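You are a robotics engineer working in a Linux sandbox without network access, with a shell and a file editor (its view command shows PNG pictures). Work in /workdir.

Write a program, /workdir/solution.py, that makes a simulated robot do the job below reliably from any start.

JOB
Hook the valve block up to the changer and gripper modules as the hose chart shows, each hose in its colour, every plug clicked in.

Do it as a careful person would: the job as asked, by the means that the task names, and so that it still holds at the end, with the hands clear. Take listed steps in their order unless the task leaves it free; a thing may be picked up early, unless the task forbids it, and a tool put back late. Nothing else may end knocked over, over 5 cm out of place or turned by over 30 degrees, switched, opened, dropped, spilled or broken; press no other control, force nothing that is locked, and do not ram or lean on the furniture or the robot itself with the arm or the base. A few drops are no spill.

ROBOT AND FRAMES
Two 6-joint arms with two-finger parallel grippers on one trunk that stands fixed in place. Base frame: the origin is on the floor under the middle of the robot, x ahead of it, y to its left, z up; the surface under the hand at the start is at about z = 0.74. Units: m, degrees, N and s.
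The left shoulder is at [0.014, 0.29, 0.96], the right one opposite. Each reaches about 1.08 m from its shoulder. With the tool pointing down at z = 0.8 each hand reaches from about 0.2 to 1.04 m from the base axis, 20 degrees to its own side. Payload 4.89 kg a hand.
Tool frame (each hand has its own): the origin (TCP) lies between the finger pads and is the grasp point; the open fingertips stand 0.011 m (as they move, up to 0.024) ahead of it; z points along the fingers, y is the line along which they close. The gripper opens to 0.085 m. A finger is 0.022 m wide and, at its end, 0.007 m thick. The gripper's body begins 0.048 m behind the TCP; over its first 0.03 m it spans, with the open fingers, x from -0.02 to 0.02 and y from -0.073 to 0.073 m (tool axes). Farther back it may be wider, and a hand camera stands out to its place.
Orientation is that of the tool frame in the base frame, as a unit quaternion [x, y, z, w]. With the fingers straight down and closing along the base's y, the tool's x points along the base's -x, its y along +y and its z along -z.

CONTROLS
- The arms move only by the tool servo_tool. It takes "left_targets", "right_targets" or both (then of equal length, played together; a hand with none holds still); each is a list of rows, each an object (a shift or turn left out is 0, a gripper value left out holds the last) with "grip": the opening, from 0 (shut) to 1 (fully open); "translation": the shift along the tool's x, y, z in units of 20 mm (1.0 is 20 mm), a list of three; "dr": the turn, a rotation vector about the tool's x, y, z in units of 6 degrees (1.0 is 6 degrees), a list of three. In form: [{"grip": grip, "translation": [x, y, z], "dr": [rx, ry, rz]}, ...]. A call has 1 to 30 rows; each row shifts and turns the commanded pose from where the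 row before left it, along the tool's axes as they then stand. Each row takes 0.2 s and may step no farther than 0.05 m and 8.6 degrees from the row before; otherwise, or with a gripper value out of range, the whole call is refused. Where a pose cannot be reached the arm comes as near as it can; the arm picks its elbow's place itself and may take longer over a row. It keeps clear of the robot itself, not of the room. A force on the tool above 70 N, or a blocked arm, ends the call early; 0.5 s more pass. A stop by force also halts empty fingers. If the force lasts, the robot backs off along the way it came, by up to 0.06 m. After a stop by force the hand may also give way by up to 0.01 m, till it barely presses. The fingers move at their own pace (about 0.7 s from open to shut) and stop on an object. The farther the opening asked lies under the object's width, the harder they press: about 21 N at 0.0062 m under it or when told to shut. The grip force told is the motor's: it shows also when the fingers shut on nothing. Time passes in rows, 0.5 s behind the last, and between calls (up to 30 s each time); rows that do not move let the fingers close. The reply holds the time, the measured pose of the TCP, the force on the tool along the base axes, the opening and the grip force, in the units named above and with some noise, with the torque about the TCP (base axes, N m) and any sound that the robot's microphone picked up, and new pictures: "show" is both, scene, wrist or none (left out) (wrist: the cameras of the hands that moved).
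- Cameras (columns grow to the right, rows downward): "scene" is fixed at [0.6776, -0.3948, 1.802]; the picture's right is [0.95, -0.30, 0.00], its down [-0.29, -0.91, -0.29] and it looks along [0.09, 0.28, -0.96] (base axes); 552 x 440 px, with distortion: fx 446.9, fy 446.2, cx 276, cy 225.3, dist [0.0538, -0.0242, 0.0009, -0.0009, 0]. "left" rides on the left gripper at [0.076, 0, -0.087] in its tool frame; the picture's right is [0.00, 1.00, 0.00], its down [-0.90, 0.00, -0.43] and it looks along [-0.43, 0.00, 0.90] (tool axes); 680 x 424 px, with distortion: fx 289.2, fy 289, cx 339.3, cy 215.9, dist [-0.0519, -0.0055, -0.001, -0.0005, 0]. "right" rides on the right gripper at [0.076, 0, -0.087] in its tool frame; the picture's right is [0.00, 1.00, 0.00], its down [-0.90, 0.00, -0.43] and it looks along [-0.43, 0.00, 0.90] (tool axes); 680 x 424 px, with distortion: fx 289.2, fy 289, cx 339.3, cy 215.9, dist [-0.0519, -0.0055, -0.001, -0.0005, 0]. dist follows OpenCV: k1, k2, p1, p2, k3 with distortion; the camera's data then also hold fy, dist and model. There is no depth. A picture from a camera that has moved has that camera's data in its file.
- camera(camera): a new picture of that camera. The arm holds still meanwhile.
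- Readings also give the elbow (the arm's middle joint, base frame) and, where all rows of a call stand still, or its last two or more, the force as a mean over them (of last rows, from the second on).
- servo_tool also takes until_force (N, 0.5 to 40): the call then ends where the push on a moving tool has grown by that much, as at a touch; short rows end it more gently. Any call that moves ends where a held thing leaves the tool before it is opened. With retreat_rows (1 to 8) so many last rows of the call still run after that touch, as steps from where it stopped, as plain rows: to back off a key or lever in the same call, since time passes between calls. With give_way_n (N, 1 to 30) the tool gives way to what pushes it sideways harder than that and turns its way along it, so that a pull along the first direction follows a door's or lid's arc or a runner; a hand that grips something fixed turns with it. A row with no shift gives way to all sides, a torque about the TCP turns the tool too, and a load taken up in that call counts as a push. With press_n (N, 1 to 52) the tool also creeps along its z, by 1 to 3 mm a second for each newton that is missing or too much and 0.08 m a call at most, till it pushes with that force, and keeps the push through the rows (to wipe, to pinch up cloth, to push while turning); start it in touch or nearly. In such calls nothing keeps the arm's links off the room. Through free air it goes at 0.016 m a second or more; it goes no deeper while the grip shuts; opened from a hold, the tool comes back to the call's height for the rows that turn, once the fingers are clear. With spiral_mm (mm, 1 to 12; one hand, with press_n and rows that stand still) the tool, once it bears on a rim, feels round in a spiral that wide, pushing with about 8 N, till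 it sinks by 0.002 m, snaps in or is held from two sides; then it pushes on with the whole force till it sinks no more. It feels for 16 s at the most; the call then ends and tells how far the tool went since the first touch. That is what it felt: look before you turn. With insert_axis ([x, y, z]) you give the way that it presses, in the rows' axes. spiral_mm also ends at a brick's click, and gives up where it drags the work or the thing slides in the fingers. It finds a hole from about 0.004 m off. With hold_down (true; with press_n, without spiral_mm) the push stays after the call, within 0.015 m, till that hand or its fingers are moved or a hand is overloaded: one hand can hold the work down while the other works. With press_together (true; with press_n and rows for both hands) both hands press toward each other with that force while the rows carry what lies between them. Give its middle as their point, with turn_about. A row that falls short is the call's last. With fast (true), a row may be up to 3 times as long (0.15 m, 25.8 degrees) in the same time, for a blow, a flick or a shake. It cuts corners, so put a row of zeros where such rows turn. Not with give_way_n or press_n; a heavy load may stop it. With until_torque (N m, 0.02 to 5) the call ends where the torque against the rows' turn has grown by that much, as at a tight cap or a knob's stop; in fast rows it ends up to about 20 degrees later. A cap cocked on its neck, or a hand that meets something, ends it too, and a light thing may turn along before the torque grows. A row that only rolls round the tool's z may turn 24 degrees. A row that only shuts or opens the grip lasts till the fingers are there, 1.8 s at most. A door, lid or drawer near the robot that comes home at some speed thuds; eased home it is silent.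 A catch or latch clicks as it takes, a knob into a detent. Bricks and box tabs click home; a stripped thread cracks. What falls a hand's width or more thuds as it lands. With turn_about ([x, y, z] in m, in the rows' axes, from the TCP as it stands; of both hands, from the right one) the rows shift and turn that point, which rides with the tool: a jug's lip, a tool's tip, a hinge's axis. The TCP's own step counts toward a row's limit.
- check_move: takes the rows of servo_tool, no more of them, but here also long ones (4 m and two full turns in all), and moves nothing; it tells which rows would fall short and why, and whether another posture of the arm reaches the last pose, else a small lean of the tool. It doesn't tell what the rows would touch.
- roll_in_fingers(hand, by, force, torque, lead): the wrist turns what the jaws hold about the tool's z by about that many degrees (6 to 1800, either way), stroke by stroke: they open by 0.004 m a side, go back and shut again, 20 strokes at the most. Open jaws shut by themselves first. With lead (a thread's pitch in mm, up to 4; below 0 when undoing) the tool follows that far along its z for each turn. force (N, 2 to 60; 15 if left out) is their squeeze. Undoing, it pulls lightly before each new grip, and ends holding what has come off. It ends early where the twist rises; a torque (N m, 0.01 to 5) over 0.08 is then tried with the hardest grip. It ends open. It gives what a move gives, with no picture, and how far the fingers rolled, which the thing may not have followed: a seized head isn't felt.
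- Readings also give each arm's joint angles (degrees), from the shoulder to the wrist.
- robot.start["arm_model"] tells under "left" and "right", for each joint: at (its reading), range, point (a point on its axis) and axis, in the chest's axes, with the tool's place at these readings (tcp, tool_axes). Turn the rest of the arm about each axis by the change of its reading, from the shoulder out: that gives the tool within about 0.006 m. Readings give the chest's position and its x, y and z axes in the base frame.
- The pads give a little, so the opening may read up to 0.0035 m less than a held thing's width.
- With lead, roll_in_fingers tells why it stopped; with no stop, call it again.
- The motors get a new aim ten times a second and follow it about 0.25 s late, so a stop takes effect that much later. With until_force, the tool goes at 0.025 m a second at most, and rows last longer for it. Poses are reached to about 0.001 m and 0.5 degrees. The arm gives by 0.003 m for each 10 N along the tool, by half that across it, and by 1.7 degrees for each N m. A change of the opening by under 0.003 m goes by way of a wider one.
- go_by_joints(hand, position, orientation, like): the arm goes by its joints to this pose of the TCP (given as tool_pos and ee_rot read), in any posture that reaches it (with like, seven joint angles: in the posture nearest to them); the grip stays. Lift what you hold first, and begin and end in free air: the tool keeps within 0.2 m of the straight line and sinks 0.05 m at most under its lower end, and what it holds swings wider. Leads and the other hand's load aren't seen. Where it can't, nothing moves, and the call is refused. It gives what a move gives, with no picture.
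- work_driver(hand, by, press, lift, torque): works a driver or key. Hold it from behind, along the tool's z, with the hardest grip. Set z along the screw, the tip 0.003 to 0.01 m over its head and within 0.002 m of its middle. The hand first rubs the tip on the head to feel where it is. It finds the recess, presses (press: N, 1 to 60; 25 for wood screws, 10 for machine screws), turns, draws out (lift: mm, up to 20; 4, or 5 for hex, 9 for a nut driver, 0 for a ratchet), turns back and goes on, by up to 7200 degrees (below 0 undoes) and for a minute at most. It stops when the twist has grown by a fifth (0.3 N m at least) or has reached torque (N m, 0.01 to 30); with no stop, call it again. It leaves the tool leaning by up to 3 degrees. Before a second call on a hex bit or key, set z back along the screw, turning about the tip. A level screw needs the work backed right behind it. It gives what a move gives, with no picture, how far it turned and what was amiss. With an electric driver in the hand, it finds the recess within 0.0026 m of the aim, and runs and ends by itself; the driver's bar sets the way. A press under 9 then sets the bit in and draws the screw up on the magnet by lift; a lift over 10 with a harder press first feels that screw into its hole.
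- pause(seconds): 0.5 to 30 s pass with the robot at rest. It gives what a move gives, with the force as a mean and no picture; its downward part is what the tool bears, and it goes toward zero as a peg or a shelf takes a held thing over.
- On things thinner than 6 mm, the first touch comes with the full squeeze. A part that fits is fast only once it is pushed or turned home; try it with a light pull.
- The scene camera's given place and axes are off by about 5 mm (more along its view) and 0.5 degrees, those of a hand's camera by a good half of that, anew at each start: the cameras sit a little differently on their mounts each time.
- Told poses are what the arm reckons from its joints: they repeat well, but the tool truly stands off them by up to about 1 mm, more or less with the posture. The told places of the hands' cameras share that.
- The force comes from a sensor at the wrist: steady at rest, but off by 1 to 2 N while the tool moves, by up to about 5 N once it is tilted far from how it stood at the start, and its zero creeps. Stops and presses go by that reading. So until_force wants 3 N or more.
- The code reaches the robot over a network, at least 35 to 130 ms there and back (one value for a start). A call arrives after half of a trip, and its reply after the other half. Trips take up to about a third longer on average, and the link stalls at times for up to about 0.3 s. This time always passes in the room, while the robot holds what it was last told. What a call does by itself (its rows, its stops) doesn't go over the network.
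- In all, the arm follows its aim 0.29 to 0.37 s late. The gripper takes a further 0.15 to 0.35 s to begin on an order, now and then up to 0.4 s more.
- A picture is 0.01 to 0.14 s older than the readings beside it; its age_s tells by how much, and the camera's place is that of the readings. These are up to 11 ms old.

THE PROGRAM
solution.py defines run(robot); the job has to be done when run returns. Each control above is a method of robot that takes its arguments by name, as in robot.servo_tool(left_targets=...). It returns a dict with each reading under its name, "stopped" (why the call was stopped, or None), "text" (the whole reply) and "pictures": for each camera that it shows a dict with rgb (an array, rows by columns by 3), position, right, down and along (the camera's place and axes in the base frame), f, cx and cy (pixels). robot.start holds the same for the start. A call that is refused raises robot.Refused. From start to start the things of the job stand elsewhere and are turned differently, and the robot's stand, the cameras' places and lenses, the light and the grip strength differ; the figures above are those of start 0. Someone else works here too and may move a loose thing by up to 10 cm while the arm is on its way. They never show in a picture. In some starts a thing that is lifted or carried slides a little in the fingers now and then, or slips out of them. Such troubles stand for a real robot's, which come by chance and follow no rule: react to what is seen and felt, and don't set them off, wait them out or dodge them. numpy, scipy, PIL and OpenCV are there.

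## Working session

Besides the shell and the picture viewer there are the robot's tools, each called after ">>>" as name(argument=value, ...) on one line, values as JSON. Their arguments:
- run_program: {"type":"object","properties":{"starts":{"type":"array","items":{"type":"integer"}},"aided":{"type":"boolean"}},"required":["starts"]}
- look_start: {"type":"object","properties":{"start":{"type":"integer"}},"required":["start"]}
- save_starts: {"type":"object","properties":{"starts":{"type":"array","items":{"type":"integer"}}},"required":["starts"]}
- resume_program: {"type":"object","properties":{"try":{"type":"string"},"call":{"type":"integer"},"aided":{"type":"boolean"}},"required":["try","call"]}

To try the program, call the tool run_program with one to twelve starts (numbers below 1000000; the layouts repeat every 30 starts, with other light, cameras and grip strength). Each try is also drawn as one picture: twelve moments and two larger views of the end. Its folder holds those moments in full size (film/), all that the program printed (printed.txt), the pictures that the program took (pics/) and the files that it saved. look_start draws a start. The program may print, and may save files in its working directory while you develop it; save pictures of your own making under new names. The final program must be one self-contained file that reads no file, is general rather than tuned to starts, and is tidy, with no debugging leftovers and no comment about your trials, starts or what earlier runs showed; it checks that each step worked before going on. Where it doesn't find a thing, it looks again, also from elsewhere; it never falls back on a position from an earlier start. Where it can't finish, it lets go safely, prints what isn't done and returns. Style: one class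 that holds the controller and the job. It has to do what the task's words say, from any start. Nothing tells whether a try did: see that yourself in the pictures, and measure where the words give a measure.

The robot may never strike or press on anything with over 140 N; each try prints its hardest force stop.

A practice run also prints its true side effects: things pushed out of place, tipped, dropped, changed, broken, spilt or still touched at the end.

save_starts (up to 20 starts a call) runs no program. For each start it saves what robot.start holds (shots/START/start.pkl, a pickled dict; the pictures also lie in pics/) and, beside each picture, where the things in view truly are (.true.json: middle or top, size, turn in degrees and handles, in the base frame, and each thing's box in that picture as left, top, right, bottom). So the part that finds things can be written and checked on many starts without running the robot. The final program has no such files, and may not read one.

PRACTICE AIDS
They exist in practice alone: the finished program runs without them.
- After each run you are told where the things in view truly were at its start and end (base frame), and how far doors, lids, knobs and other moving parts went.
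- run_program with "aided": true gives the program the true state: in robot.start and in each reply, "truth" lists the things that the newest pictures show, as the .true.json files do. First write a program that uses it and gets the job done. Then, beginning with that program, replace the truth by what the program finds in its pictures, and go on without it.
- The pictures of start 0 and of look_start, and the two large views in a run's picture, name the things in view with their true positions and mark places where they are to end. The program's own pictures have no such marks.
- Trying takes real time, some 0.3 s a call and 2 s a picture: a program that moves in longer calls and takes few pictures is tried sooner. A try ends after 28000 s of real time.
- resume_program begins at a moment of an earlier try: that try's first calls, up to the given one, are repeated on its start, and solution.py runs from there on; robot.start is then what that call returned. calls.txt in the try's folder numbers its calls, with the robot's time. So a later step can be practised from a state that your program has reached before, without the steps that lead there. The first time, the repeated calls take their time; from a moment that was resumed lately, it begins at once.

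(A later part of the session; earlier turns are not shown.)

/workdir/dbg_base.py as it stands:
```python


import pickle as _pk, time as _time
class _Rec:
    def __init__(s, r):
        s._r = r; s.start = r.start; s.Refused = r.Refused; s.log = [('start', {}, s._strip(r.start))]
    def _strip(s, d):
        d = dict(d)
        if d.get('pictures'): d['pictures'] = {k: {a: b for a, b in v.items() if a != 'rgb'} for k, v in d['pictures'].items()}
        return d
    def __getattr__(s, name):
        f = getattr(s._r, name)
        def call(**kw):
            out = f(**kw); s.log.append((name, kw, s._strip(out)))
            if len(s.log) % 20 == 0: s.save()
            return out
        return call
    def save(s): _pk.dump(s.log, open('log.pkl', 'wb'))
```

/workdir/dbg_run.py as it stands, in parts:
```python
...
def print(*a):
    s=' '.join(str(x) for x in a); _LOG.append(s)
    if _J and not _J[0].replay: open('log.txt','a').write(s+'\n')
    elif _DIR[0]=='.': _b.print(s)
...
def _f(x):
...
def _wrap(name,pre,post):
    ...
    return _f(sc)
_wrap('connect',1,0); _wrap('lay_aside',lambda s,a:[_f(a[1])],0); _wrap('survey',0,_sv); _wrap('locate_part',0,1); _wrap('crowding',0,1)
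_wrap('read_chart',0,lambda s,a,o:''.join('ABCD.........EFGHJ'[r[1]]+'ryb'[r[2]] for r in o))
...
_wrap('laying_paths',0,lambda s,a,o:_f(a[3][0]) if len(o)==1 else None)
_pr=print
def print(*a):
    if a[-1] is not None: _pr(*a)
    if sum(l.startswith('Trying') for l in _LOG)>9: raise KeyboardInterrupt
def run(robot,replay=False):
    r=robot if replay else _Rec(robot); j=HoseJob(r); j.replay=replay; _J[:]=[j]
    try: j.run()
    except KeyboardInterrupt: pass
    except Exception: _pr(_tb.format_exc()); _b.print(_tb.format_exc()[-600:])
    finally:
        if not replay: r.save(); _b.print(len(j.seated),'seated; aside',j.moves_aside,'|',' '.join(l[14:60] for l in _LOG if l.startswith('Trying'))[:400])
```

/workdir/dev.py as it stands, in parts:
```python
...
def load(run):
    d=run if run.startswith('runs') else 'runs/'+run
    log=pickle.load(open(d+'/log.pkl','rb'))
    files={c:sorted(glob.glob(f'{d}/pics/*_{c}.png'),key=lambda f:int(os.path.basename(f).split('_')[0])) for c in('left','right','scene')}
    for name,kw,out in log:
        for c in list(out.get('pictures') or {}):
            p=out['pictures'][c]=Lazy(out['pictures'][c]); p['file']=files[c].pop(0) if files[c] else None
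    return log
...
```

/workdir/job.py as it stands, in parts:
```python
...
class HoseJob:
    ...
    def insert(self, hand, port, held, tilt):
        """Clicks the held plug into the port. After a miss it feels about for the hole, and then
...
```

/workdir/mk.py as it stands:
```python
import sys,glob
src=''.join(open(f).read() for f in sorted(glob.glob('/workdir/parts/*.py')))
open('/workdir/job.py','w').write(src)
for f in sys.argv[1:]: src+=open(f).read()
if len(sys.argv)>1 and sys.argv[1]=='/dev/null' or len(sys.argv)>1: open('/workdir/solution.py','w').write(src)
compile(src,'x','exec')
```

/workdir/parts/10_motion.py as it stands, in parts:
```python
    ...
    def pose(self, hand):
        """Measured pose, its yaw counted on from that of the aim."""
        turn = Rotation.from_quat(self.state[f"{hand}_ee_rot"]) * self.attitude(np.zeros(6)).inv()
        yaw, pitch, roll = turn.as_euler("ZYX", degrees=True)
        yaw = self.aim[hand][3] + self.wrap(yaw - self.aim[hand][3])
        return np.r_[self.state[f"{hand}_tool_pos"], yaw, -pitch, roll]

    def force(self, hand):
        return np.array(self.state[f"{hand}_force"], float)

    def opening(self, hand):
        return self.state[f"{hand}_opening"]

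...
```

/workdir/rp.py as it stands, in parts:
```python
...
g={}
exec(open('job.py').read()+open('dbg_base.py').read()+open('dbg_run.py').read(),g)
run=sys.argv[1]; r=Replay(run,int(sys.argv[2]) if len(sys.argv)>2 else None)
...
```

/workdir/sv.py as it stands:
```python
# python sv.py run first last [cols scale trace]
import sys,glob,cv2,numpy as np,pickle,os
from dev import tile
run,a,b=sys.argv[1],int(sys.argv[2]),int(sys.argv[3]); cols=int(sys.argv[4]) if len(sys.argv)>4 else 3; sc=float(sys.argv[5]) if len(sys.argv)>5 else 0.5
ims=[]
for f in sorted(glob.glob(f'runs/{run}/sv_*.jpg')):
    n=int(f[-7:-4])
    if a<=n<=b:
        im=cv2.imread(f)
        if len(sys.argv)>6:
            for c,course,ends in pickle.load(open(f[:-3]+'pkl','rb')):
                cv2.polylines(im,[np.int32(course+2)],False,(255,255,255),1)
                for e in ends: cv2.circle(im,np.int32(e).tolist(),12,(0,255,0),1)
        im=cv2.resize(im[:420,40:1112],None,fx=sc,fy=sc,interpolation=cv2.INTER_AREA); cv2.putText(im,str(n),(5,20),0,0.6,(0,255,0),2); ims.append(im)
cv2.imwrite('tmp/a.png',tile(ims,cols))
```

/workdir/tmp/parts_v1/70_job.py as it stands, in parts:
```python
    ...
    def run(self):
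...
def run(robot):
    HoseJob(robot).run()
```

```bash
            hands = sorted(SIDE, key=lambda hand: -SIDE[hand] * (2 * self.ports[port, 1] + plug.at[1]))
            hands = [hand for hand in hands if self.plug_grasp(hand, plug, port) is not None]
            if hands and self.setbacks_at(plug.at) + 0.5 < self.drawing_cost(hose):
                self.connect_second(hands[0], plug, port, anchor)
                return
        elif self.fruitless % 2 == 0:
            self.seats_in_doubt = True
            raise RuntimeError("the hose's other end is not in sight")
        self.draw_out(scene, hose)

    def step(self):
        """Does the next thing that is needed; tells whether all is done and checked."""
        self.recover()
        if not self.chart:
            self.find_ports()
            self.chart = self.read_chart(self.calibrate("left") + self.calibrate("right"))
        if self.seats_in_doubt or not self.open_rows():
            self.check_seats()
        rows = self.open_rows()
        begun = [row for row in rows if row[0] in self.seated or row[1] in self.seated]
        if begun:
            self.finish_row(begun[0])
        elif rows:
            self.begin_row(rows)
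        return not rows

    def withdraw(self):
        self.recover()
        self.move({hand: [self.rest_pose(hand)] for hand in SIDE}, grip=1)

    def attempt(self, action):
        """Gives what an action gives, or None if it met with trouble."""
        try:
            return action()
        except (RuntimeError, self.robot.Refused) as trouble:
            print(f"Trouble: {trouble}.")
            return None

    def run(self):
        most = 0
        while self.fruitless < 16 and not self.attempt(self.step):
            self.fruitless = 0 if len(self.seated) > most else self.fruitless + 1
            most = max(most, len(self.seated))
        self.attempt(self.withdraw)
        if not self.chart:
            print("Not done: no hose is connected.")
        elif self.open_rows():
            print("Not done: the hoses of valves", *(self.chart.index(row) + 1 for row in self.open_rows()))


def run(robot):
    HoseJob(robot).run()
E
python mk.py; grep -n READY job.py; python -m pyflakes job.py 2>&1 | head
cat > t_plan.py <<'E'
from dev import *
S=pickle.load(open('tmp/views.pkl','rb'))
class R: start=pickle.load(open('shots/0/start.pkl','rb'))
for s,(V,*rest) in S.items():
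    j=HoseJob(R); j.ports,j.block,j.sockets,j.mount=rest; j.make_room=lambda h:None
    j.chart=[(4+i,m,c) for i,(m,c) in enumerate(zip((1,0,3,2,14,13,17,15,16),(2,0,1,2,0,1,2,0,1)))]
    j.panorama=lambda p:V
    t=time.time(); sc=j.survey({},range(3)); rows=list(j.chart); print(s,'mid',j.ports[8,1].round(2),'survey',round(time.time()-t,1))
    N='ABCD123456789EFGHJ'
    while rows:
        t=time.time(); hose,m=j.plan(sc,rows); t=time.time()-t
        if m.plug is None: print('  draw',hose.ends[0].at); break
        row=next(r for r in rows if m.port in r[:2]); 
        print('  ',N[m.port]+N[sum(row[:2])-m.port],'RYB'[hose.colour],m.hand[0],m.side,m.plug.at[:2].round(2),round(m.cost,2),'%.1fs'%t,end=';' if len(rows)%3!=1 else '\n')
        # fake: remove hose, paint arch
        mask=cv2.polylines(np.uint8(j.outline(sc,hose.ends,0.005)),[np.int32(j.on_map(sc,hose.course))],False,1,8)>0
        sc.maps[mask,hose.colour]=0; sc.maps[j.outline(sc,hose.ends,0.005),1]=0
        a=cv2.polylines(np.zeros(mask.shape,np.uint8),[np.int32(j.on_map(sc,j.arch(row)))],False,1,3)>0; sc.maps[a]=0; sc.maps[a,hose.colour]=1
        sc.hoses=[h for h in sc.hoses if h is not hose]; rows.remove(row)
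E
python t_plan.py
```

```text
python3.13: No module named pyflakes
0 mid -0.04 survey 3.7
   8G R r -1 [ 0.85 -0.12] 0.0 1.3s;   H9 Y r 1 [ 0.74 -0.34] 0.0 0.7s;   J7 B r 1 [ 0.8  -0.25] 0.0 0.4s
   5F R r -1 [0.85 0.08] 0.06 0.3s;   E6 Y r 1 [0.86 0.17] 0.11 0.2s;   A2 R l -1 [0.78 0.15] 0.0 0.1s
   D3 Y l -1 [0.95 0.39] 0.0 0.1s;   B1 B l -1 [ 0.81 -0.04] 0.19 0.1s;   4C B r -1 [ 0.9  -0.44] 0.3 0.0s
2 mid 0.02 survey 3.1
   2A R l 1 [0.8  0.16] 0.0 1.3s;   G8 R r 1 [0.84 0.08] 0.05 0.5s;   D3 Y l -1 [0.75 0.23] 0.0 0.4s
   C4 B l -1 [0.84 0.03] 0.0 0.3s;   B1 B l -1 [ 0.78 -0.16] 0.11 0.2s;   F5 R r 1 [ 0.84 -0.18] 0.0 0.2s
   H9 Y r 1 [ 0.81 -0.3 ] 0.0 0.2s;   7J B r -1 [ 0.75 -0.31] 0.0 0.1s;   6E Y l 1 [0.94 0.44] 0.59 0.0s
5 mid 0.02 survey 3.8
   G8 R r 1 [0.83 0.16] 0.1 1.2s;   D3 Y l -1 [0.8  0.29] 0.0 0.6s;   B1 B l -1 [ 0.84 -0.16] 0.11 0.4s
   H9 Y r 1 [ 0.87 -0.32] 0.0 0.3s;   2A R l 1 [0.82 0.07] 0.17 0.2s;   C4 B l -1 [0.84 0.03] 0.0 0.1s
   5F R r -1 [ 0.83 -0.07] 0.03 0.1s;   J7 B r 1 [ 0.9  -0.43] 0.0 0.1s;   6E Y l 1 [0.74 0.34] 0.34 0.0s
8 mid 0.07 survey 3.1
   A2 R l -1 [0.8  0.24] 0.0 1.0s;   3D Y l 1 [0.79 0.28] 0.0 0.6s;   C4 B l -1 [0.85 0.07] 0.0 0.4s
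   1B B l 1 [ 0.79 -0.14] 0.09 0.3s;   8G R r -1 [ 0.82 -0.03] 0.0 0.2s;   9H Y r -1 [ 0.85 -0.24] 0.0 0.1s
   7J B r -1 [ 0.89 -0.34] 0.0 0.1s;   F5 R r 1 [0.78 0.1 ] 0.07 0.1s;   E6 Y l 1 [0.89 0.42] 0.28 0.0s
11 mid 0.12 survey 3.2
   C4 B l -1 [ 0.77 -0.06] 0.04 1.2s;   9H Y r -1 [ 0.83 -0.16] 0.0 0.6s;   G8 R r 1 [0.8  0.01] 0.01 0.4s
   6E Y l -1 [0.78 0.37] 0.0 0.3s;   B1 B l -1 [0.84 0.13] 0.0 0.2s;   5F R l -1 [0.85 0.22] 0.0 0.1s
   A2 R l -1 [0.77 0.24] 0.0 0.1s;   3D Y l 1 [0.86 0.48] 0.0 0.1s;   J7 B r 1 [ 0.76 -0.27] 0.0 0.0s
14 mid -0.09 survey 3.4
   4C B r 1 [ 0.77 -0.32] 0.0 0.9s;   8G R r -1 [ 0.82 -0.17] 0.0 0.5s;   E6 Y r 1 [ 0.82 -0.41] 0.0 0.3s
   7J B r -1 [ 0.88 -0.49] 0.0 0.2s;   9H Y r -1 [0.77 0.17] 0.11 0.1s;   B1 B l -1 [ 0.82 -0.09] 0.06 0.1s
   F5 R r 1 [ 0.86 -0.01] 0.0 0.1s;   2A R l 1 [0.77 0.03] 0.0 0.0s;   D3 Y l -1 [0.82 0.3 ] 0.0 0.0s
```

```bash
cd /workdir; python - <<'E'
s=open('dbg_run.py').read()
a=s.index("_wrap('connect',1,0)"); b=s.index("_pr=print")
s=s[:a]+'''_N='ABCD123456789EFGHJ'
_wrap('connect_first',lambda s,a:[a[0],_f(a[1]),_N[a[2]],a[3]],0); _wrap('connect_second',lambda s,a:[a[0],_f(a[1]),_N[a[2]],'from',_N[a[3]]],0)
_wrap('draw_out',lambda s,a:[_f(a[1])],0); _wrap('survey',0,_sv); _wrap('locate_part',0,1); _wrap('cover',0,lambda s,a,o:o or None)
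_wrap('read_chart',0,lambda s,a,o:''.join(_N[r[1]]+'ryb'[r[2]] for r in o))
_wrap('held_plug',0,lambda s,a,o:f'{_f(o[0]-a[2])} tilt {o[1]:.0f} was {a[3]:.0f}' if o else 'unseen')
_wrap('take',0,lambda s,a,o:f"short {np.linalg.norm(s.pose(a[0])[:3]-a[1][:3]):.4f} op {s.opening(a[0])} F {s.force(a[0])}")
_wrap('push',0,lambda s,a,o:f"{o:.4f} {s.heard}")
_wrap('check_seats',0,lambda s,a,o:'missing '+''.join(c for i,c in enumerate(_N) if i not in s.seated)); _wrap('reseat',1,0)
_wrap('servo',0,lambda s,a,o:f"heard {s.heard} {s.state['stopped']}" if s.heard.replace('snap','') else None)
'''+s[b:]
s=s.replace("if sum(l.startswith('Trying') for l in _LOG)>9","if sum(l.startswith('Trouble') for l in _LOG)>11")
s=s.replace("""'seated; aside',j.moves_aside,'|',' '.join(l[14:60] for l in _LOG if l.startswith('Trying'))[:400])""","""'seated; draws',sum('draw_out' in l for l in _LOG),'|',' '.join(l[9:50] for l in _LOG if l.startswith('Trouble'))[:400])""")
open('dbg_run.py','w').write(s)
E
cat > lg.sh <<'E'
#!/bin/bash
# compact log: lg.sh run [grep pattern]
sed -E 's/ stopped in row [0-9]+ \([a-z ]+\)://; s/; the commanded.*//; s/,0\.7470//g; s/([0-9]\.[0-9]{3})[0-9]/\1/g; s/np.float64//g; s/locate_part/loc/; s/connect_//; s/held_plug/held/' runs/$1/log.txt | grep -E "${2:-.}" | awk '/^  /{sub(/^  \[[0-9]+\] /,""); printf " | %s",$0; next}{printf "\n%s",$0}END{print ""}'
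E
python mk.py dbg_base.py dbg_run.py
```

```text
(no output)
```

>>> run_program(starts=[0,14])

```text
start 0: the program ran to its end; ended at 1186 s after 411 calls; force stops 0; side effects: none; picture: runs/011_start0/film.png
truly, at the start (base frame, m): blue hose middle [0.677, -0.047, 0.743]; blue plug middle [0.808, -0.036, 0.747], turned -94.0 degrees; blue plug middle [0.804, -0.079, 0.747], turned -94.0 degrees; red hose middle [0.651, 0.137, 0.743]; red plug middle [0.782, 0.148, 0.747], turned -95.0 degrees; red plug middle [0.778, 0.104, 0.747], turned -95.0 degrees; yellow hose middle [0.823, 0.37, 0.743]; yellow plug middle [0.953, 0.394, 0.747], turned -89.0 degrees; yellow plug middle [0.953, 0.349, 0.747], turned -89.0 degrees; blue hose middle [0.791, -0.513, 0.743]; blue plug middle [0.901, -0.439, 0.747], turned -66.0 degrees; blue plug middle [0.919, -0.479, 0.747], turned -66.0 degrees; red hose middle [0.741, 0.073, 0.743]; red plug middle [0.862, 0.125, 0.747], turned -112.0 degrees; red plug middle [0.845, 0.084, 0.747], turned -112.0 degrees; yellow hose middle [0.726, 0.187, 0.743]
truly, at the end (base frame, m): blue hose middle [0.767, 0.173, 0.764]; blue plug middle [0.894, 0.24, 0.78], turned -90.0 degrees; blue plug middle [0.894, 0.105, 0.78], turned -90.0 degrees; red hose middle [0.775, 0.173, 0.757]; red plug middle [0.893, 0.275, 0.78], turned -90.0 degrees; red plug middle [0.894, 0.07, 0.78], turned -90.0 degrees; yellow hose middle [0.768, 0.109, 0.763]; yellow plug middle [0.894, 0.17, 0.78], turned -90.0 degrees; yellow plug middle [0.893, 0.035, 0.779], turned 87.0 degrees; blue hose middle [0.792, 0.103, 0.76]; blue plug middle [0.894, 0.0, 0.78], turned -90.0 degrees; blue plug middle [0.894, 0.205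, 0.78], turned -89.0 degrees; red hose middle [0.87, -0.196, 0.773]; red plug middle [0.894, -0.275, 0.781], turned -90.0 degrees; red plug middle [0.894, -0.035, 0.78], turned -90.0 degrees; yellow hose middle [0.771, -0.149, 0.762]
18 seated; draws 1 | the plug can't be got at.

start 14: the program ran to its end; ended at 1118 s after 378 calls; force stops 0; side effects: none; picture: runs/011_start14/film.png
truly, at the start (base frame, m): blue hose middle [0.686, -0.109, 0.743]; blue plug middle [0.815, -0.085, 0.747], turned -89.0 degrees; blue plug middle [0.816, -0.129, 0.747], turned -89.0 degrees; red hose middle [0.644, 0.096, 0.744]; red plug middle [0.763, 0.073, 0.747], turned -115.0 degrees; red plug middle [0.768, 0.034, 0.747], turned -110.0 degrees; yellow hose middle [0.692, 0.293, 0.743]; yellow plug middle [0.823, 0.298, 0.747], turned -97.0 degrees; yellow plug middle [0.818, 0.255, 0.747], turned -97.0 degrees; blue hose middle [0.79, -0.588, 0.743]; blue plug middle [0.88, -0.493, 0.747], turned -53.0 degrees; blue plug middle [0.907, -0.528, 0.747], turned -53.0 degrees; red hose middle [0.733, -0.001, 0.743]; red plug middle [0.862, 0.036, 0.747], turned -93.0 degrees; red plug middle [0.859, -0.008, 0.747], turned -93.0 degrees; yellow hose middle [0.634, 0.149, 0.744]
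truly, at the end (base frame, m): blue hose middle [0.771, 0.135, 0.771]; blue plug middle [0.894, 0.189, 0.78], turned -90.0 degrees; blue plug middle [0.894, 0.055, 0.78], turned 90.0 degrees; red hose middle [0.775, 0.114, 0.764]; red plug middle [0.894, 0.02, 0.78], turned 90.0 degrees; red plug middle [0.894, 0.224, 0.78], turned 90.0 degrees; yellow hose middle [0.774, 0.079, 0.773]; yellow plug middle [0.894, 0.119, 0.78], turned -90.0 degrees; yellow plug middle [0.893, -0.015, 0.779], turned 72.0 degrees; blue hose middle [0.785, -0.288, 0.761]; blue plug middle [0.894, -0.155, 0.78], turned -89.0 degrees; blue plug middle [0.894, -0.43, 0.78], turned -90.0 degrees; red hose middle [0.786, -0.224, 0.787]; red plug middle [0.894, -0.085, 0.78], turned 91.0 degrees; red plug middle [0.894, -0.325, 0.78], turned -90.0 degrees; yellow hose middle [0.771, -0.301, 0.76]
18 seated; draws 0 |
```

```bash
cd /workdir; bash lg.sh 011_start0 | cut -c1-260; bash lg.sh 011_start14 | cut -c1-260; python sv.py 011_start0 0 500 3 0.48
```

```text
 | read_chart BbArDyCbFrEyJbGrHy | survey scene(18,222222222,c17.0)
[22] first right R(0.847,-0.115 y-9 s0.87) 8 -1 | loc R(0.847,-0.115,0.747 y-8 p3 s0.86) | take short 0.000 op 0.014 F [-0.2 -0.5  0.1] | held [0.001,-0.0,0.001] tilt 20 was 20 | push 0.008  | push 0.014 snap | survey scene(15,222,c17.2)
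[43] second right R(0.711,-0.340 y-86 s0.89) G from 8 | loc R(0.711,-0.339,0.748 y-85 p-1 s0.81) | take short 0.002 op 0.014 F [-0.3 -0.6  2.6] | held [-0.000,-0.000,-0.000] tilt 20 was 20 | push 0.004  | push 0.015 snap | survey scene(16,22222222,c13.6)
[59] first right Y(0.742,-0.336 y-32 s0.77) H 1 | loc Y(0.743,-0.337,0.747 y-36 p6 s0.73) | take short 0.000 op 0.014 F [ 0.  -0.6  1.3] | held [-0.000,-0.0,-0.000] tilt 20 was 20 | push 0.001  | push -0.000  | push 0.006  | push 0.009 snap | survey scene(13,2
[84] second right Y(0.722,-0.156 y85 s0.81) 9 from H | loc Y(0.722,-0.156,0.747 y82 p-1 s0.76) | take short 0.002 op 0.014 F [ 3.1 -0.6  5.6] | held [0.000,0.0,0.000] tilt 20 was 20 | push 0.004  | push 0.014 snap | survey scene(14,2222222,c16.6)
[100] first right B(0.797,-0.246 y26 s0.81) J 1 | loc B(0.797,-0.246,0.746 y27 p-1 s0.83) | take short 0.000 op 0.014 F [ 0.4 -0.2  1.5] | held [-0.000,0.0,-0.000] tilt 20 was 20 | push 0.008  | push 0.014 snap | survey scene(11,222,c14.1)
[121] second right B(0.692,-0.178 y115 s0.79) 7 from J | loc B(0.693,-0.177,0.746 y114 p1 s0.82) | take short 0.000 op 0.014 F [ 0.5 -0.4  1.8] | held [-0.000,-0.0,-0.000] tilt 20 was 20 | push 0.008  | push 0.011 snap | survey scene(13,2212222,c18.2)
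[137] first right R(0.847,0.083 y-20 s0.82) 5 -1 | loc R(0.847,0.084,0.746 y-23 p2 s0.82) | take short 0.000 op 0.014 F [0.4 0.1 1.3] | held [0.001,-0.0,0.001] tilt 20 was 20 | push 0.007  | push 0.014 snap | survey scene(10,22,c12.6)
[158] second right R(0.687,-0.265 y-157 s0.82) F from 5 | loc R(0.687,-0.264,0.749 y-161 p7 s0.77)
Trouble: the plug can't be got at. | survey scene(10,22,c13.8)
[162] draw_out H[R(0.918,-0.027,0.744 y0 s0.00),R(0.687,-0.266 y-155 s0.80) c14] | loc R(0.843,-0.142,0.774 y-172 p-13 s0.96) | take short 0.000 op 0.003 F [ 0.1 -0.2 -0.3] | servo heard pop None | check_seats missing ABCD123468EF | survey scene(11,222,c6.4)
[185] second right R(0.676,-0.257 y154 s0.77) F from 5 | loc R(0.676,-0.256,0.748 y156 p-9 s0.84) | take short 0.000 op 0.014 F [-1.1  0.4  0.3] | held [-0.000,0.0,-0.000] tilt 20 was 20 | push 0.006  | push 0.009 snap | survey scene(9,22,c9.4)
[201] second right R(0.772,-0.034 y-34 s0.86) 8 from G | loc R(0.770,-0.035,0.749 y-28 p-10 s0.78) | take short 0.000 op 0.014 F [-0.8 -0.9  0.8] | held [0.000,0.0,0.000] tilt 20 was 20 | push 0.005  | push 0.010 snap | survey scene(12,212222,c23.7)
[217] first right Y(0.859,0.171 y11 s0.76) E 1 | loc Y(0.859,0.172,0.746 y11 p2 s0.73) | take short 0.000 op 0.014 F [-0.4 -0.3  1.9] | held [-0.000,-0.0,-0.000] tilt 20 was 20 | push 0.007  | push 0.011 snap | survey scene(9,112,c19.2)
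[238] second right Y(0.695,-0.016 y90 s0.79) 6 from E | loc Y(0.695,-0.016,0.750 y89 p4 s0.78) | take short 0.000 op 0.013 F [0.1 0.6 2.3] | held [-0.000,-0.0,-0.000] tilt 20 was 20 | push 0.006  | push 0.010 snap | survey scene(11,21222,c20.7)
[254] first left R(0.780,0.103 y-4 s0.87) 2 1 | loc R(0.780,0.103,0.745 y-5 p-0 s0.83) | take short 0.000 op 0.014 F [-0.5 -0.3  0.3] | held [0.000,0.0,0.000] tilt 20 was 20 | push 0.007  | push 0.014 snap | survey scene(6,2,c25.9)
[275] second left R(0.744,0.387 y88 s0.90) A from 2 | loc R(0.744,0.386,0.749 y88 p7 s0.88) | take short 0.000 op 0.014 F [-0.8  0.8  0.9] | held [0.000,-0.0,0.000] tilt 20 was 20 | push 0.005  | push 0.014 snap | survey scene(8,1222,c21.1)
[291] first right B(0.902,-0.438 y28 s0.72) 4 -1 | loc B(0.902,-0.439,0.746 y24 p-1 s0.84) | take short 0.000 op 0.014 F [0.6 0.6 1.5] | held [0.000,0.0,0.000] tilt 20 was 20 | push 0.007  | push 0.012 snap | survey scene(5,12,c3.3)
[312] second left B(0.689,-0.222 y-87 s0.79) C from 4 | loc B(0.688,-0.222,0.748 y-91 p3 s0.82) | take short 0.001 op 0.014 F [ 0.  -0.2 -0.5] | held [-0.001,0.0,-0.000] tilt 20 was 20 | push 0.008  | push 0.010 snap | survey scene(6,122,c21.1)
[329] first left Y(0.953,0.393 y1 s0.68) D -1 | loc Y(0.953,0.393,0.747 y2 p5 s0.76) | take short 0.000 op 0.014 F [-1.2  0.1  0.3] | held [-0.001,0.0,-0.000] tilt 20 was 20 | push 0.001  | push -0.000  | push 0.006  | push 0.014 snap | survey scene(4,12,c23.0
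[354] second left Y(0.620,-0.039 y-127 s0.70) 3 from D | loc Y(0.620,-0.038,0.747 y-129 p4 s0.71) | take short 0.000 op 0.013 F [-0.6  0.8  0.1] | held [-0.000,0.0,-0.000] tilt 20 was 20 | push 0.005  | push 0.009 snap | survey scene(6,2,c21.7)
[370] first left B(0.818,-0.033 y-3 s0.84) B -1 | loc B(0.818,-0.034,0.746 y-3 p-1 s0.80) | take short 0.000 op 0.014 F [-1.6  0.2  0.2] | held [-0.000,-0.0,-0.000] tilt 20 was 20 | push 0.008  | push 0.012 snap | survey scene(3,2,c24.3)
[391] second left B(0.835,-0.037 y-48 s0.72) 1 from B | loc B(0.835,-0.037,0.746 y-46 p-1 s0.83) | take short 0.001 op 0.014 F [-1.4  0.4 -0.9] | held [0.000,-0.0,0.000] tilt 20 was 20 | push 0.006  | push 0.014 snap | check_seats missing 
 | read_chart BbArDyCbFrEyJbGrHy | survey scene(18,222222222,c13.7)
[22] first right B(0.769,-0.321 y-34 s0.89) 4 1 | loc B(0.769,-0.320,0.746 y-33 p-1 s0.87) | take short 0.000 op 0.014 F [ 0.8 -0.5  0.7] | held [0.000,-0.0,0.000] tilt 20 was 20 | push 0.009  | push 0.011 snap | survey scene(14,22,c19.6)
[44] second left B(0.690,0.169 y108 s0.88) C from 4 | loc B(0.690,0.168,0.750 y108 p-3 s0.83) | take short 0.001 op 0.014 F [-0.2  0.5  0.1] | held [-0.000,0.0,-0.000] tilt 20 was 20 | push 0.010  | push 0.011 snap | survey scene(17,122222222,c7.4)
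[60] first right R(0.822,-0.209 y77 s0.91) G 1 | loc R(0.823,-0.208,0.746 y78 p1 s0.90) | take short 0.002 op 0.014 F [0.6 0.1 3.5] | held [0.001,0.0,0.000] tilt 20 was 20 | push 0.007  | push 0.009 snap | survey scene(14,1222,c2.4) | survey scene(15,222,c19.2
[83] second right R(0.679,-0.156 y114 s0.90) 8 from G | loc R(0.680,-0.154,0.749 y114 p11 s0.89) | take short 0.000 op 0.013 F [0.7 0.6 0. ] | held [0.000,0.0,0.000] tilt 20 was 20 | push 0.008  | push 0.010 snap | survey scene(14,2222222,c20.2)
[99] first right Y(0.825,-0.407 y4 s0.78) E 1 | loc Y(0.825,-0.408,0.747 y0 p6 s0.81) | take short 0.000 op 0.014 F [0.2 0.1 1. ] | held [-0.0,-0.0,-0.0] tilt 20 was 20 | push 0.001  | push -0.000  | push 0.005  | push 0.009 snap | survey scene(14,1122,c18.9)
[124] second right Y(0.673,-0.093 y108 s0.73) 6 from E | loc Y(0.674,-0.093,0.750 y107 p10 s0.75) | take short 0.000 op 0.014 F [0.2 0.6 0.4] | held [-0.000,0.0,-0.000] tilt 20 was 20 | push 0.000  | push 0.000  | push 0.007  | push 0.009 snap | survey scene(1
[144] first right B(0.880,-0.494 y38 s0.85) 7 -1 | loc B(0.880,-0.494,0.746 y37 p0 s0.87) | take short 0.000 op 0.014 F [ 0.5  0.  -0.2] | held [0.000,-0.0,0.000] tilt 20 was 20 | push 0.008  | push 0.010 snap | survey scene(10,122,c24.6)
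[165] second right B(0.690,-0.400 y-86 s0.86) J from 7 | loc B(0.689,-0.400,0.745 y-87 p-1 s0.85) | take short 0.000 op 0.014 F [-0.5 -0.6  1. ] | held [0.000,-0.0,0.000] tilt 20 was 20 | push 0.010  | push 0.012 snap | survey scene(12,122222,c19.8)
[181] first right Y(0.760,0.124 y1 s0.85) H 1 | loc Y(0.761,0.122,0.747 y-2 p4 s0.83) | take short 0.000 op 0.014 F [0.1 0.2 0. ] | held [-0.000,0.0,-0.000] tilt 20 was 20 | push 0.006  | push 0.010 snap | survey scene(7,2,c25.7)
[202] second right Y(0.676,-0.156 y98 s0.77) 9 from H | loc Y(0.677,-0.156,0.749 y98 p10 s0.83) | take short 0.000 op 0.014 F [-0.1  0.5  0.6] | held [-0.0,0.0,-0.0] tilt 20 was 20 | push 0.007  | push 0.009 snap | survey scene(9,22212,c18.5)
[218] first left B(0.815,-0.088 y3 s0.90) B -1 | loc B(0.815,-0.086,0.746 y2 p-2 s0.86) | take short 0.000 op 0.014 F [1.6 0.3 0.2] | held [-0.000,-0.0,-0.000] tilt 20 was 20 | push 0.008  | push 0.011 snap | survey scene(8,2,c17.6)
[239] second left B(0.662,-0.010 y-125 s0.88) 1 from B | loc B(0.662,-0.010,0.749 y-123 p8 s0.88) | take short 0.000 op 0.014 F [-0.1  0.6  0.5] | held [0.001,0.0,0.000] tilt 20 was 20 | push 0.009  | push 0.011 snap | survey scene(7,2212,c16.4)
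[255] first right R(0.859,-0.009 y-12 s0.86) F 1 | loc R(0.860,-0.011,0.747 y-12 p2 s0.91) | take short 0.000 op 0.014 F [ 0.2 -0.7  0.7] | held [0.000,-0.0,0.000] tilt 20 was 20 | push 0.007  | push 0.010 snap | survey scene(5,22,c12.2)
[276] second right R(0.696,-0.170 y127 s0.90) 5 from F | loc R(0.697,-0.169,0.746 y129 p2 s0.89) | take short 0.000 op 0.014 F [-0.3 -0.1  0.3] | held [0.000,-0.0,0.000] tilt 20 was 20 | push 0.009  | push 0.011 snap | survey scene(6,1212,c16.2)
[292] first left R(0.790,0.043 y-53 s0.91) 2 1 | loc R(0.790,0.043 y-52 p-2 s0.83) | take short 0.001 op 0.014 F [0.7 0.5 2.9] | held [0.001,0.0,0.000] tilt 20 was 20 | push 0.006  | push 0.009 snap | survey scene(5,12,c26.1)
[313] second left R(0.681,0.288 y114 s0.88) A from 2 | loc R(0.682,0.287,0.748 y110 p-10 s0.86) | take short 0.000 op 0.014 F [ 0.3 -0.2  0.5] | held [-0.000,-0.0,-0.000] tilt 20 was 20 | push 0.007  | push 0.010 snap | survey scene(4,12,c25.1)
[329] first left Y(0.821,0.297 y-8 s0.84) D -1 | loc Y(0.823,0.298,0.746 y-7 p4 s0.77) | take short 0.000 op 0.014 F [0.3 0.3 0.5] | held [0.001,-0.0,0.000] tilt 20 was 20 | push 0.005  | push 0.009 snap | survey scene(1,2,c25.3)
[351] second right Y(0.693,-0.107 y-121 s0.75) 3 from D | loc Y(0.694,-0.105,0.749 y-118 p-25 s0.66) | take short 0.000 op 0.014 F [-0.5  0.1  1. ] | held [0.002,-0.0,0.001] tilt 20 was 20 | push 0.001  | push 0.000  | push -0.000  | push 0.005  | push 0.009 s
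```

View /workdir/tmp/a.png

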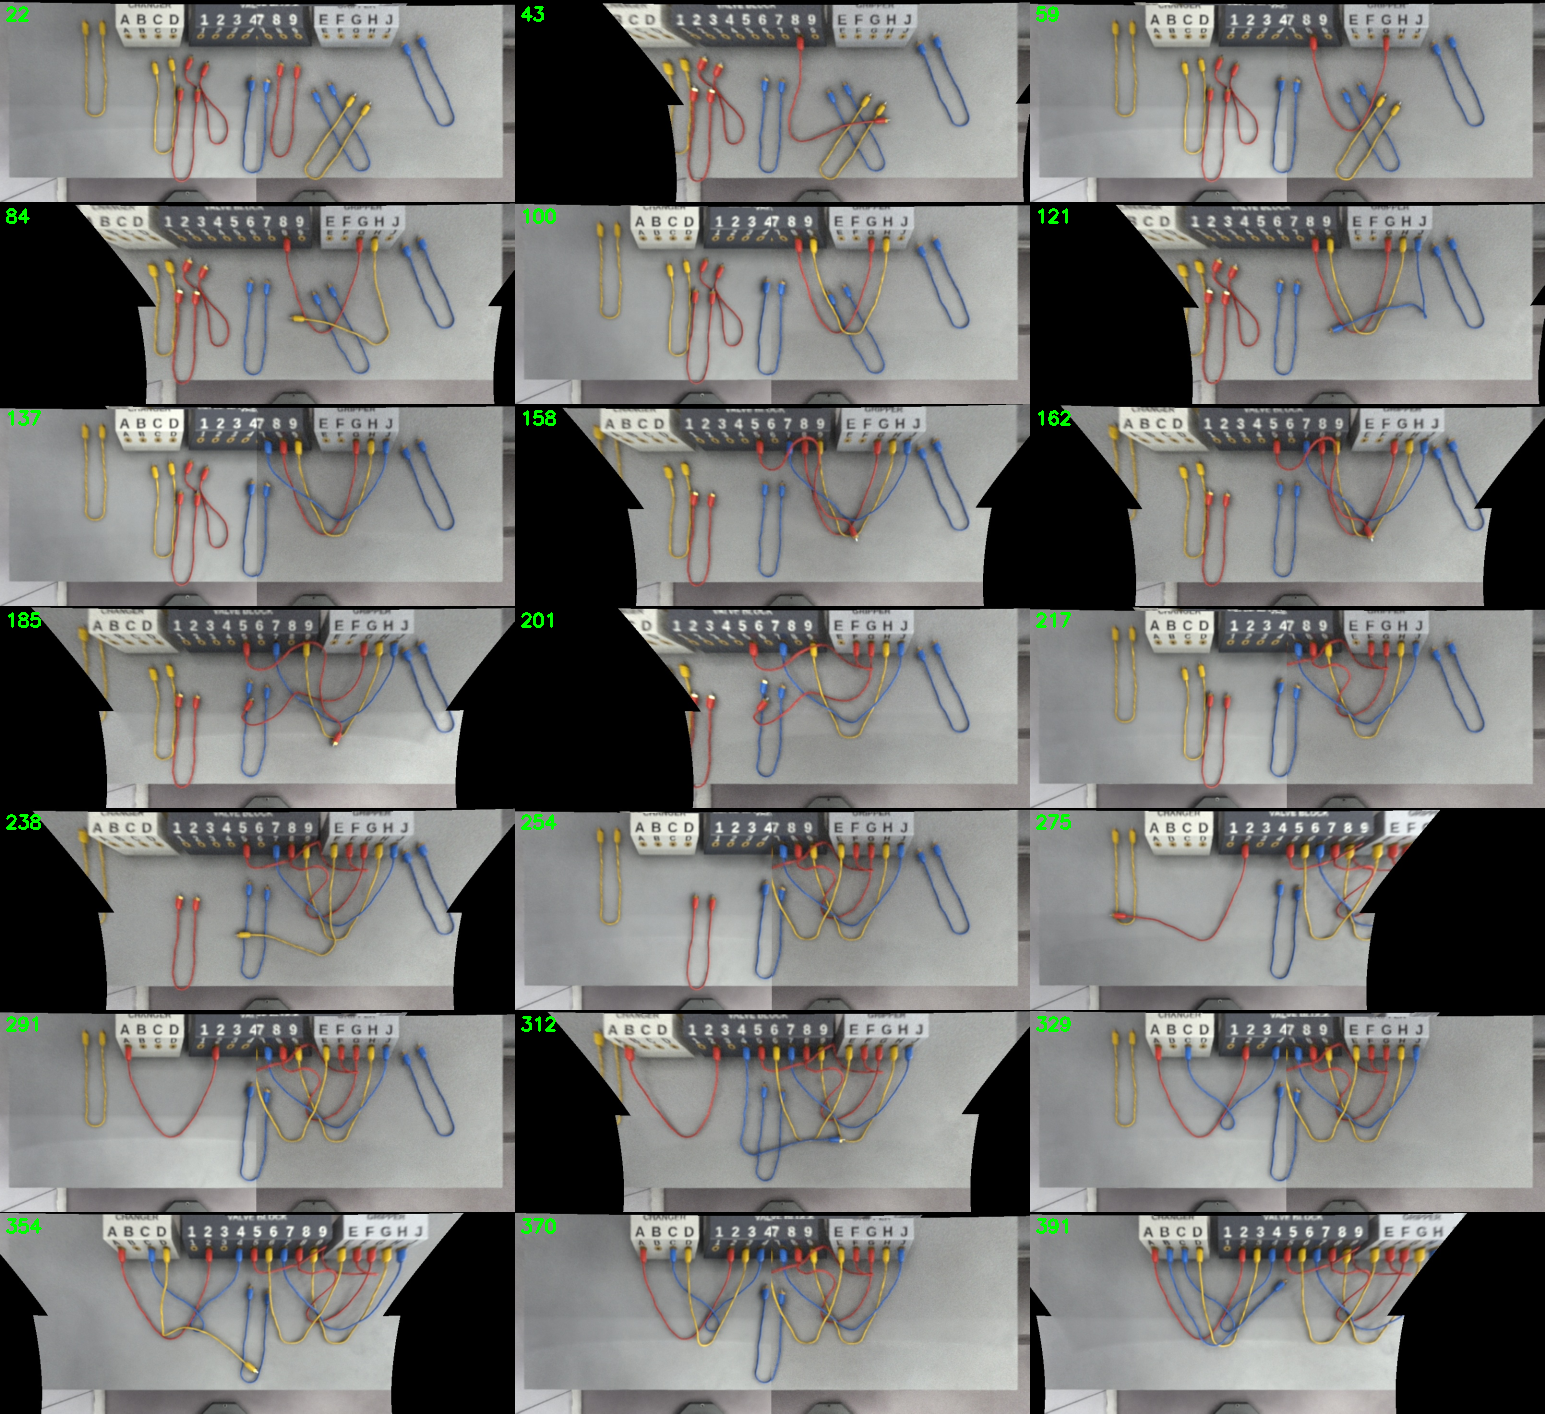

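```bash
cd /workdir; python sv.py 011_start14 0 500 3 0.48; python - <<'E'
import sys; sys.path.insert(0,'/workdir')
import pickle,numpy as np
for r in ('011_start0','011_start14'):
    log=pickle.load(open(f'runs/{r}/log.pkl','rb'))
    out=[];kinds={}
    for i,(n,k,o) in enumerate(log[1:],1):
        h='left' if 'left_targets' in k else 'right'
        dt=o['clock']-log[i-1][2]['clock']
        key=(k.get('until_force'),k.get('show'),'grip' if len(k[h+'_targets'])==1 and 'translation' not in k[h+'_targets'][0] else '')
        kinds.setdefault(key,[]).append(dt)
        if k.get('until_force')==5:
            f0=np.array(log[i-1][2][h+'_force']);f1=np.array(o[h+'_force']);out.append((round(np.linalg.norm(f0),1),round(np.linalg.norm(f1-f0),1),round(dt)))
    print([tuple(map(float,x)) for x in out]); print({k:(len(v),round(sum(v))) for k,v in kinds.items()})
E
```

```text
[(0.9, 1.1, 18.0), (2.7, 2.1, 10.0), (2.4, 0.7, 18.0), (6.4, 6.2, 10.0), (1.7, 0.4, 18.0), (1.9, 0.4, 12.0), (2.0, 1.5, 18.0), (1.0, 1.0, 5.0), (1.2, 1.4, 10.0), (1.4, 1.6, 11.0), (1.3, 1.3, 18.0), (2.4, 1.3, 11.0), (1.1, 0.7, 18.0), (1.4, 1.3, 9.0), (2.5, 1.0, 18.0), (0.5, 0.8, 21.0), (1.0, 1.2, 18.0), (1.0, 1.3, 13.0), (2.4, 1.4, 18.0), (1.7, 0.9, 9.0)]
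{(None, None, ''): (119, 342), (None, 'wrist', ''): (130, 295), (6, None, ''): (20, 34), (None, None, 'grip'): (60, 81), (12, None, ''): (43, 107), (5, None, ''): (20, 280), (18, None, ''): (19, 47)}
[(1.4, 0.9, 18.0), (0.5, 0.8, 10.0), (1.5, 0.4, 18.0), (0.9, 1.2, 10.0), (1.3, 0.9, 18.0), (0.7, 0.7, 11.0), (1.3, 0.7, 18.0), (1.3, 1.6, 12.0), (1.4, 0.7, 18.0), (0.8, 1.4, 11.0), (1.7, 0.6, 18.0), (0.8, 0.6, 11.0), (1.1, 0.7, 18.0), (0.4, 0.7, 11.0), (1.9, 0.9, 18.0), (0.6, 0.5, 11.0), (1.8, 0.5, 18.0), (1.1, 1.1, 12.0)]
{(None, None, ''): (114, 330), (None, 'wrist', ''): (113, 269), (6, None, ''): (18, 31), (None, None, 'grip'): (54, 79), (12, None, ''): (43, 109), (5, None, ''): (18, 259), (18, None, ''): (18, 40)}
```

View /workdir/runs/011_start0/film.png

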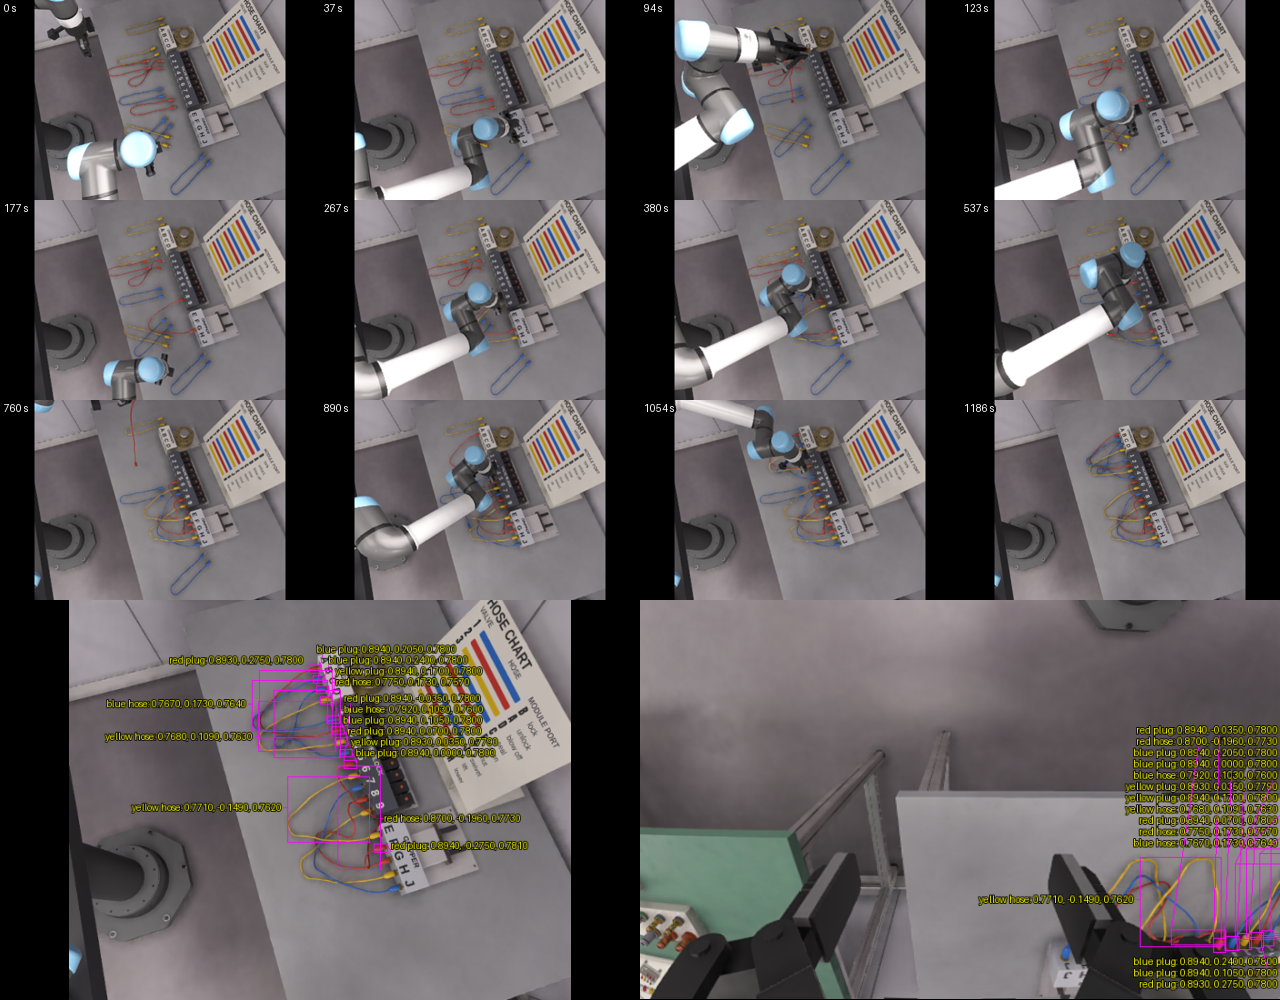

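View /workdir/tmp/a.png

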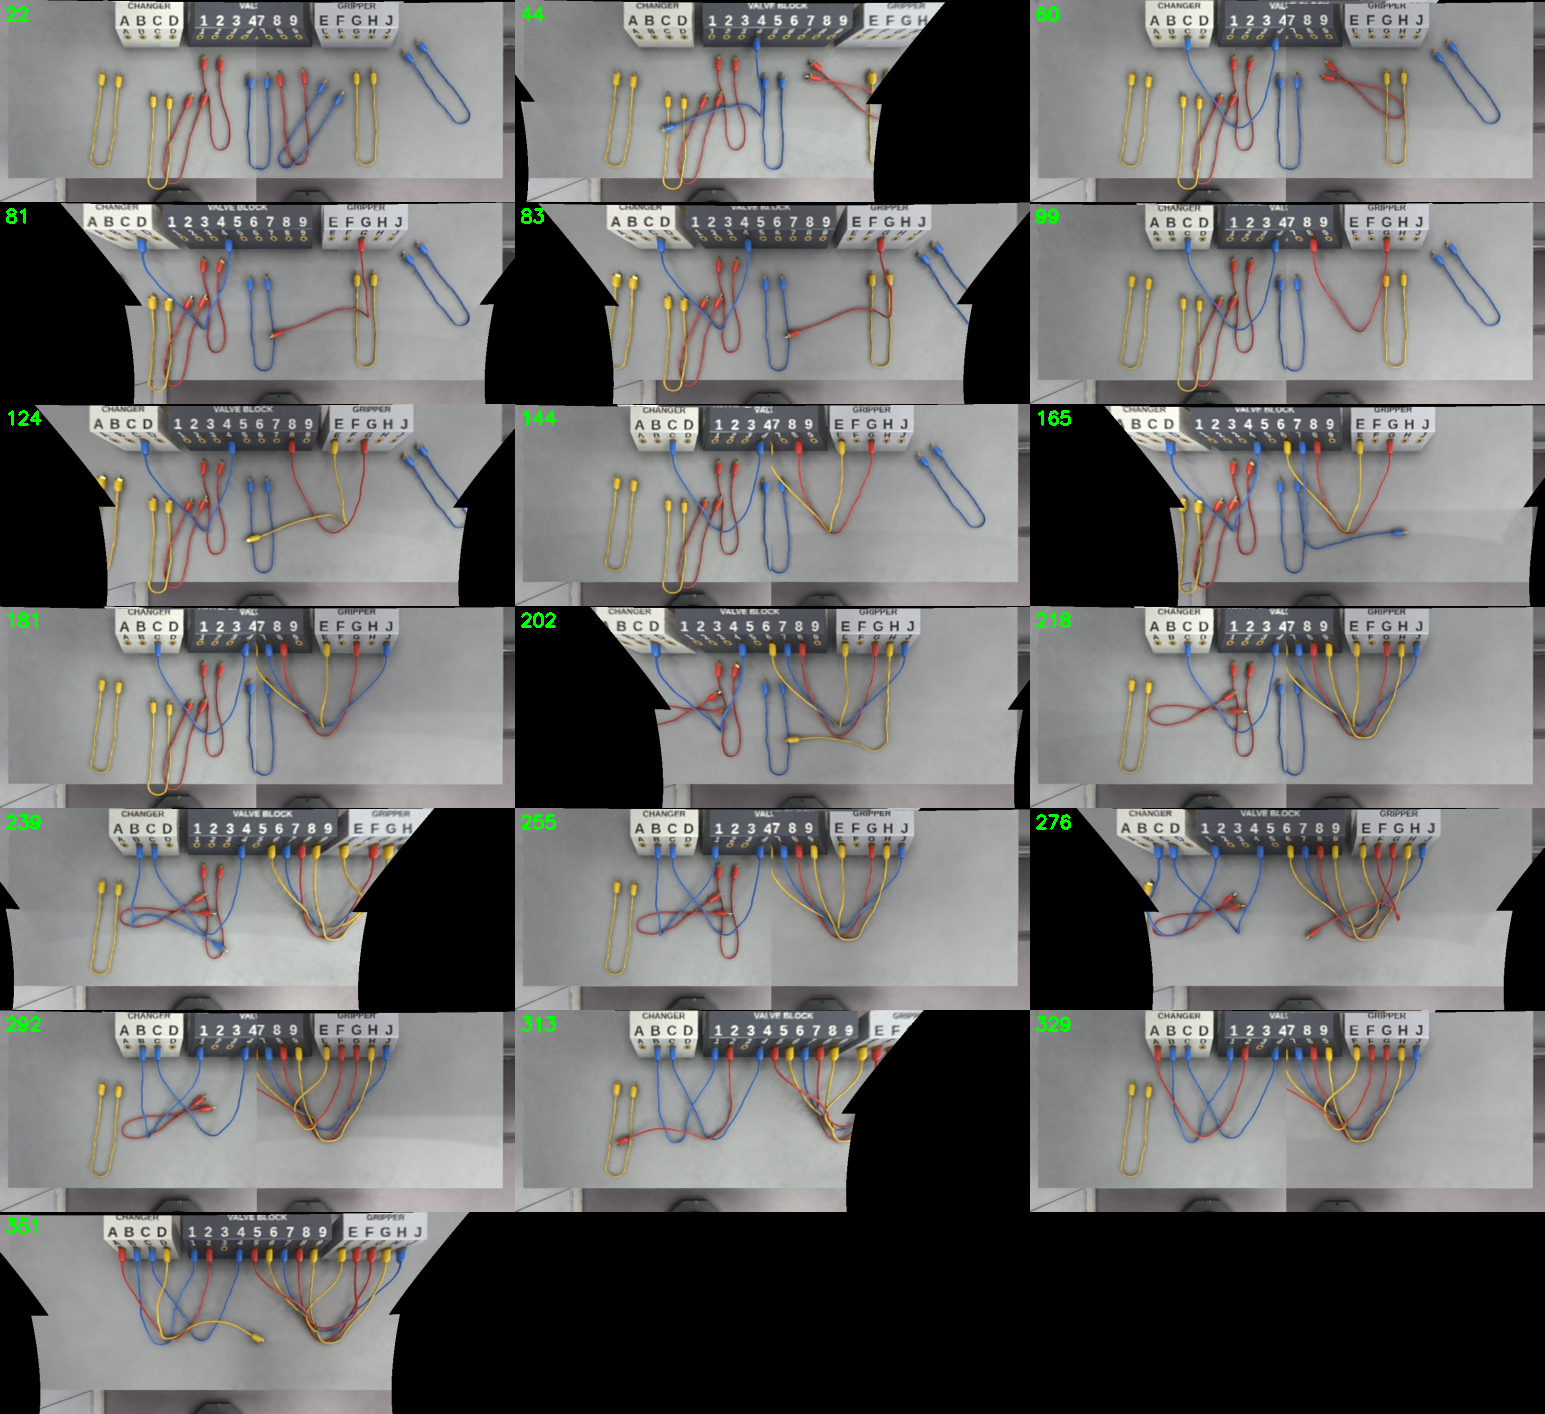

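```bash
cd /workdir; cat > ends.py <<'E'
# python ends.py run... : last seat-check pictures
import sys,glob,os,cv2,numpy as np
rows=[]
for r in sys.argv[1:]:
    fs=sorted(glob.glob(f'runs/{r}/pics/*.png'),key=lambda f:int(os.path.basename(f).split('_')[0]))[-4:]
    ims=[cv2.imread(f)[60:260,170:510] for f in fs]
    im=np.hstack(ims); cv2.putText(im,r,(5,190),0,0.5,(0,255,0),1); rows.append(im)
cv2.imwrite('tmp/b.png',np.vstack(rows))
E
python ends.py 011_start0 011_start14
```

```text
(no output)
```

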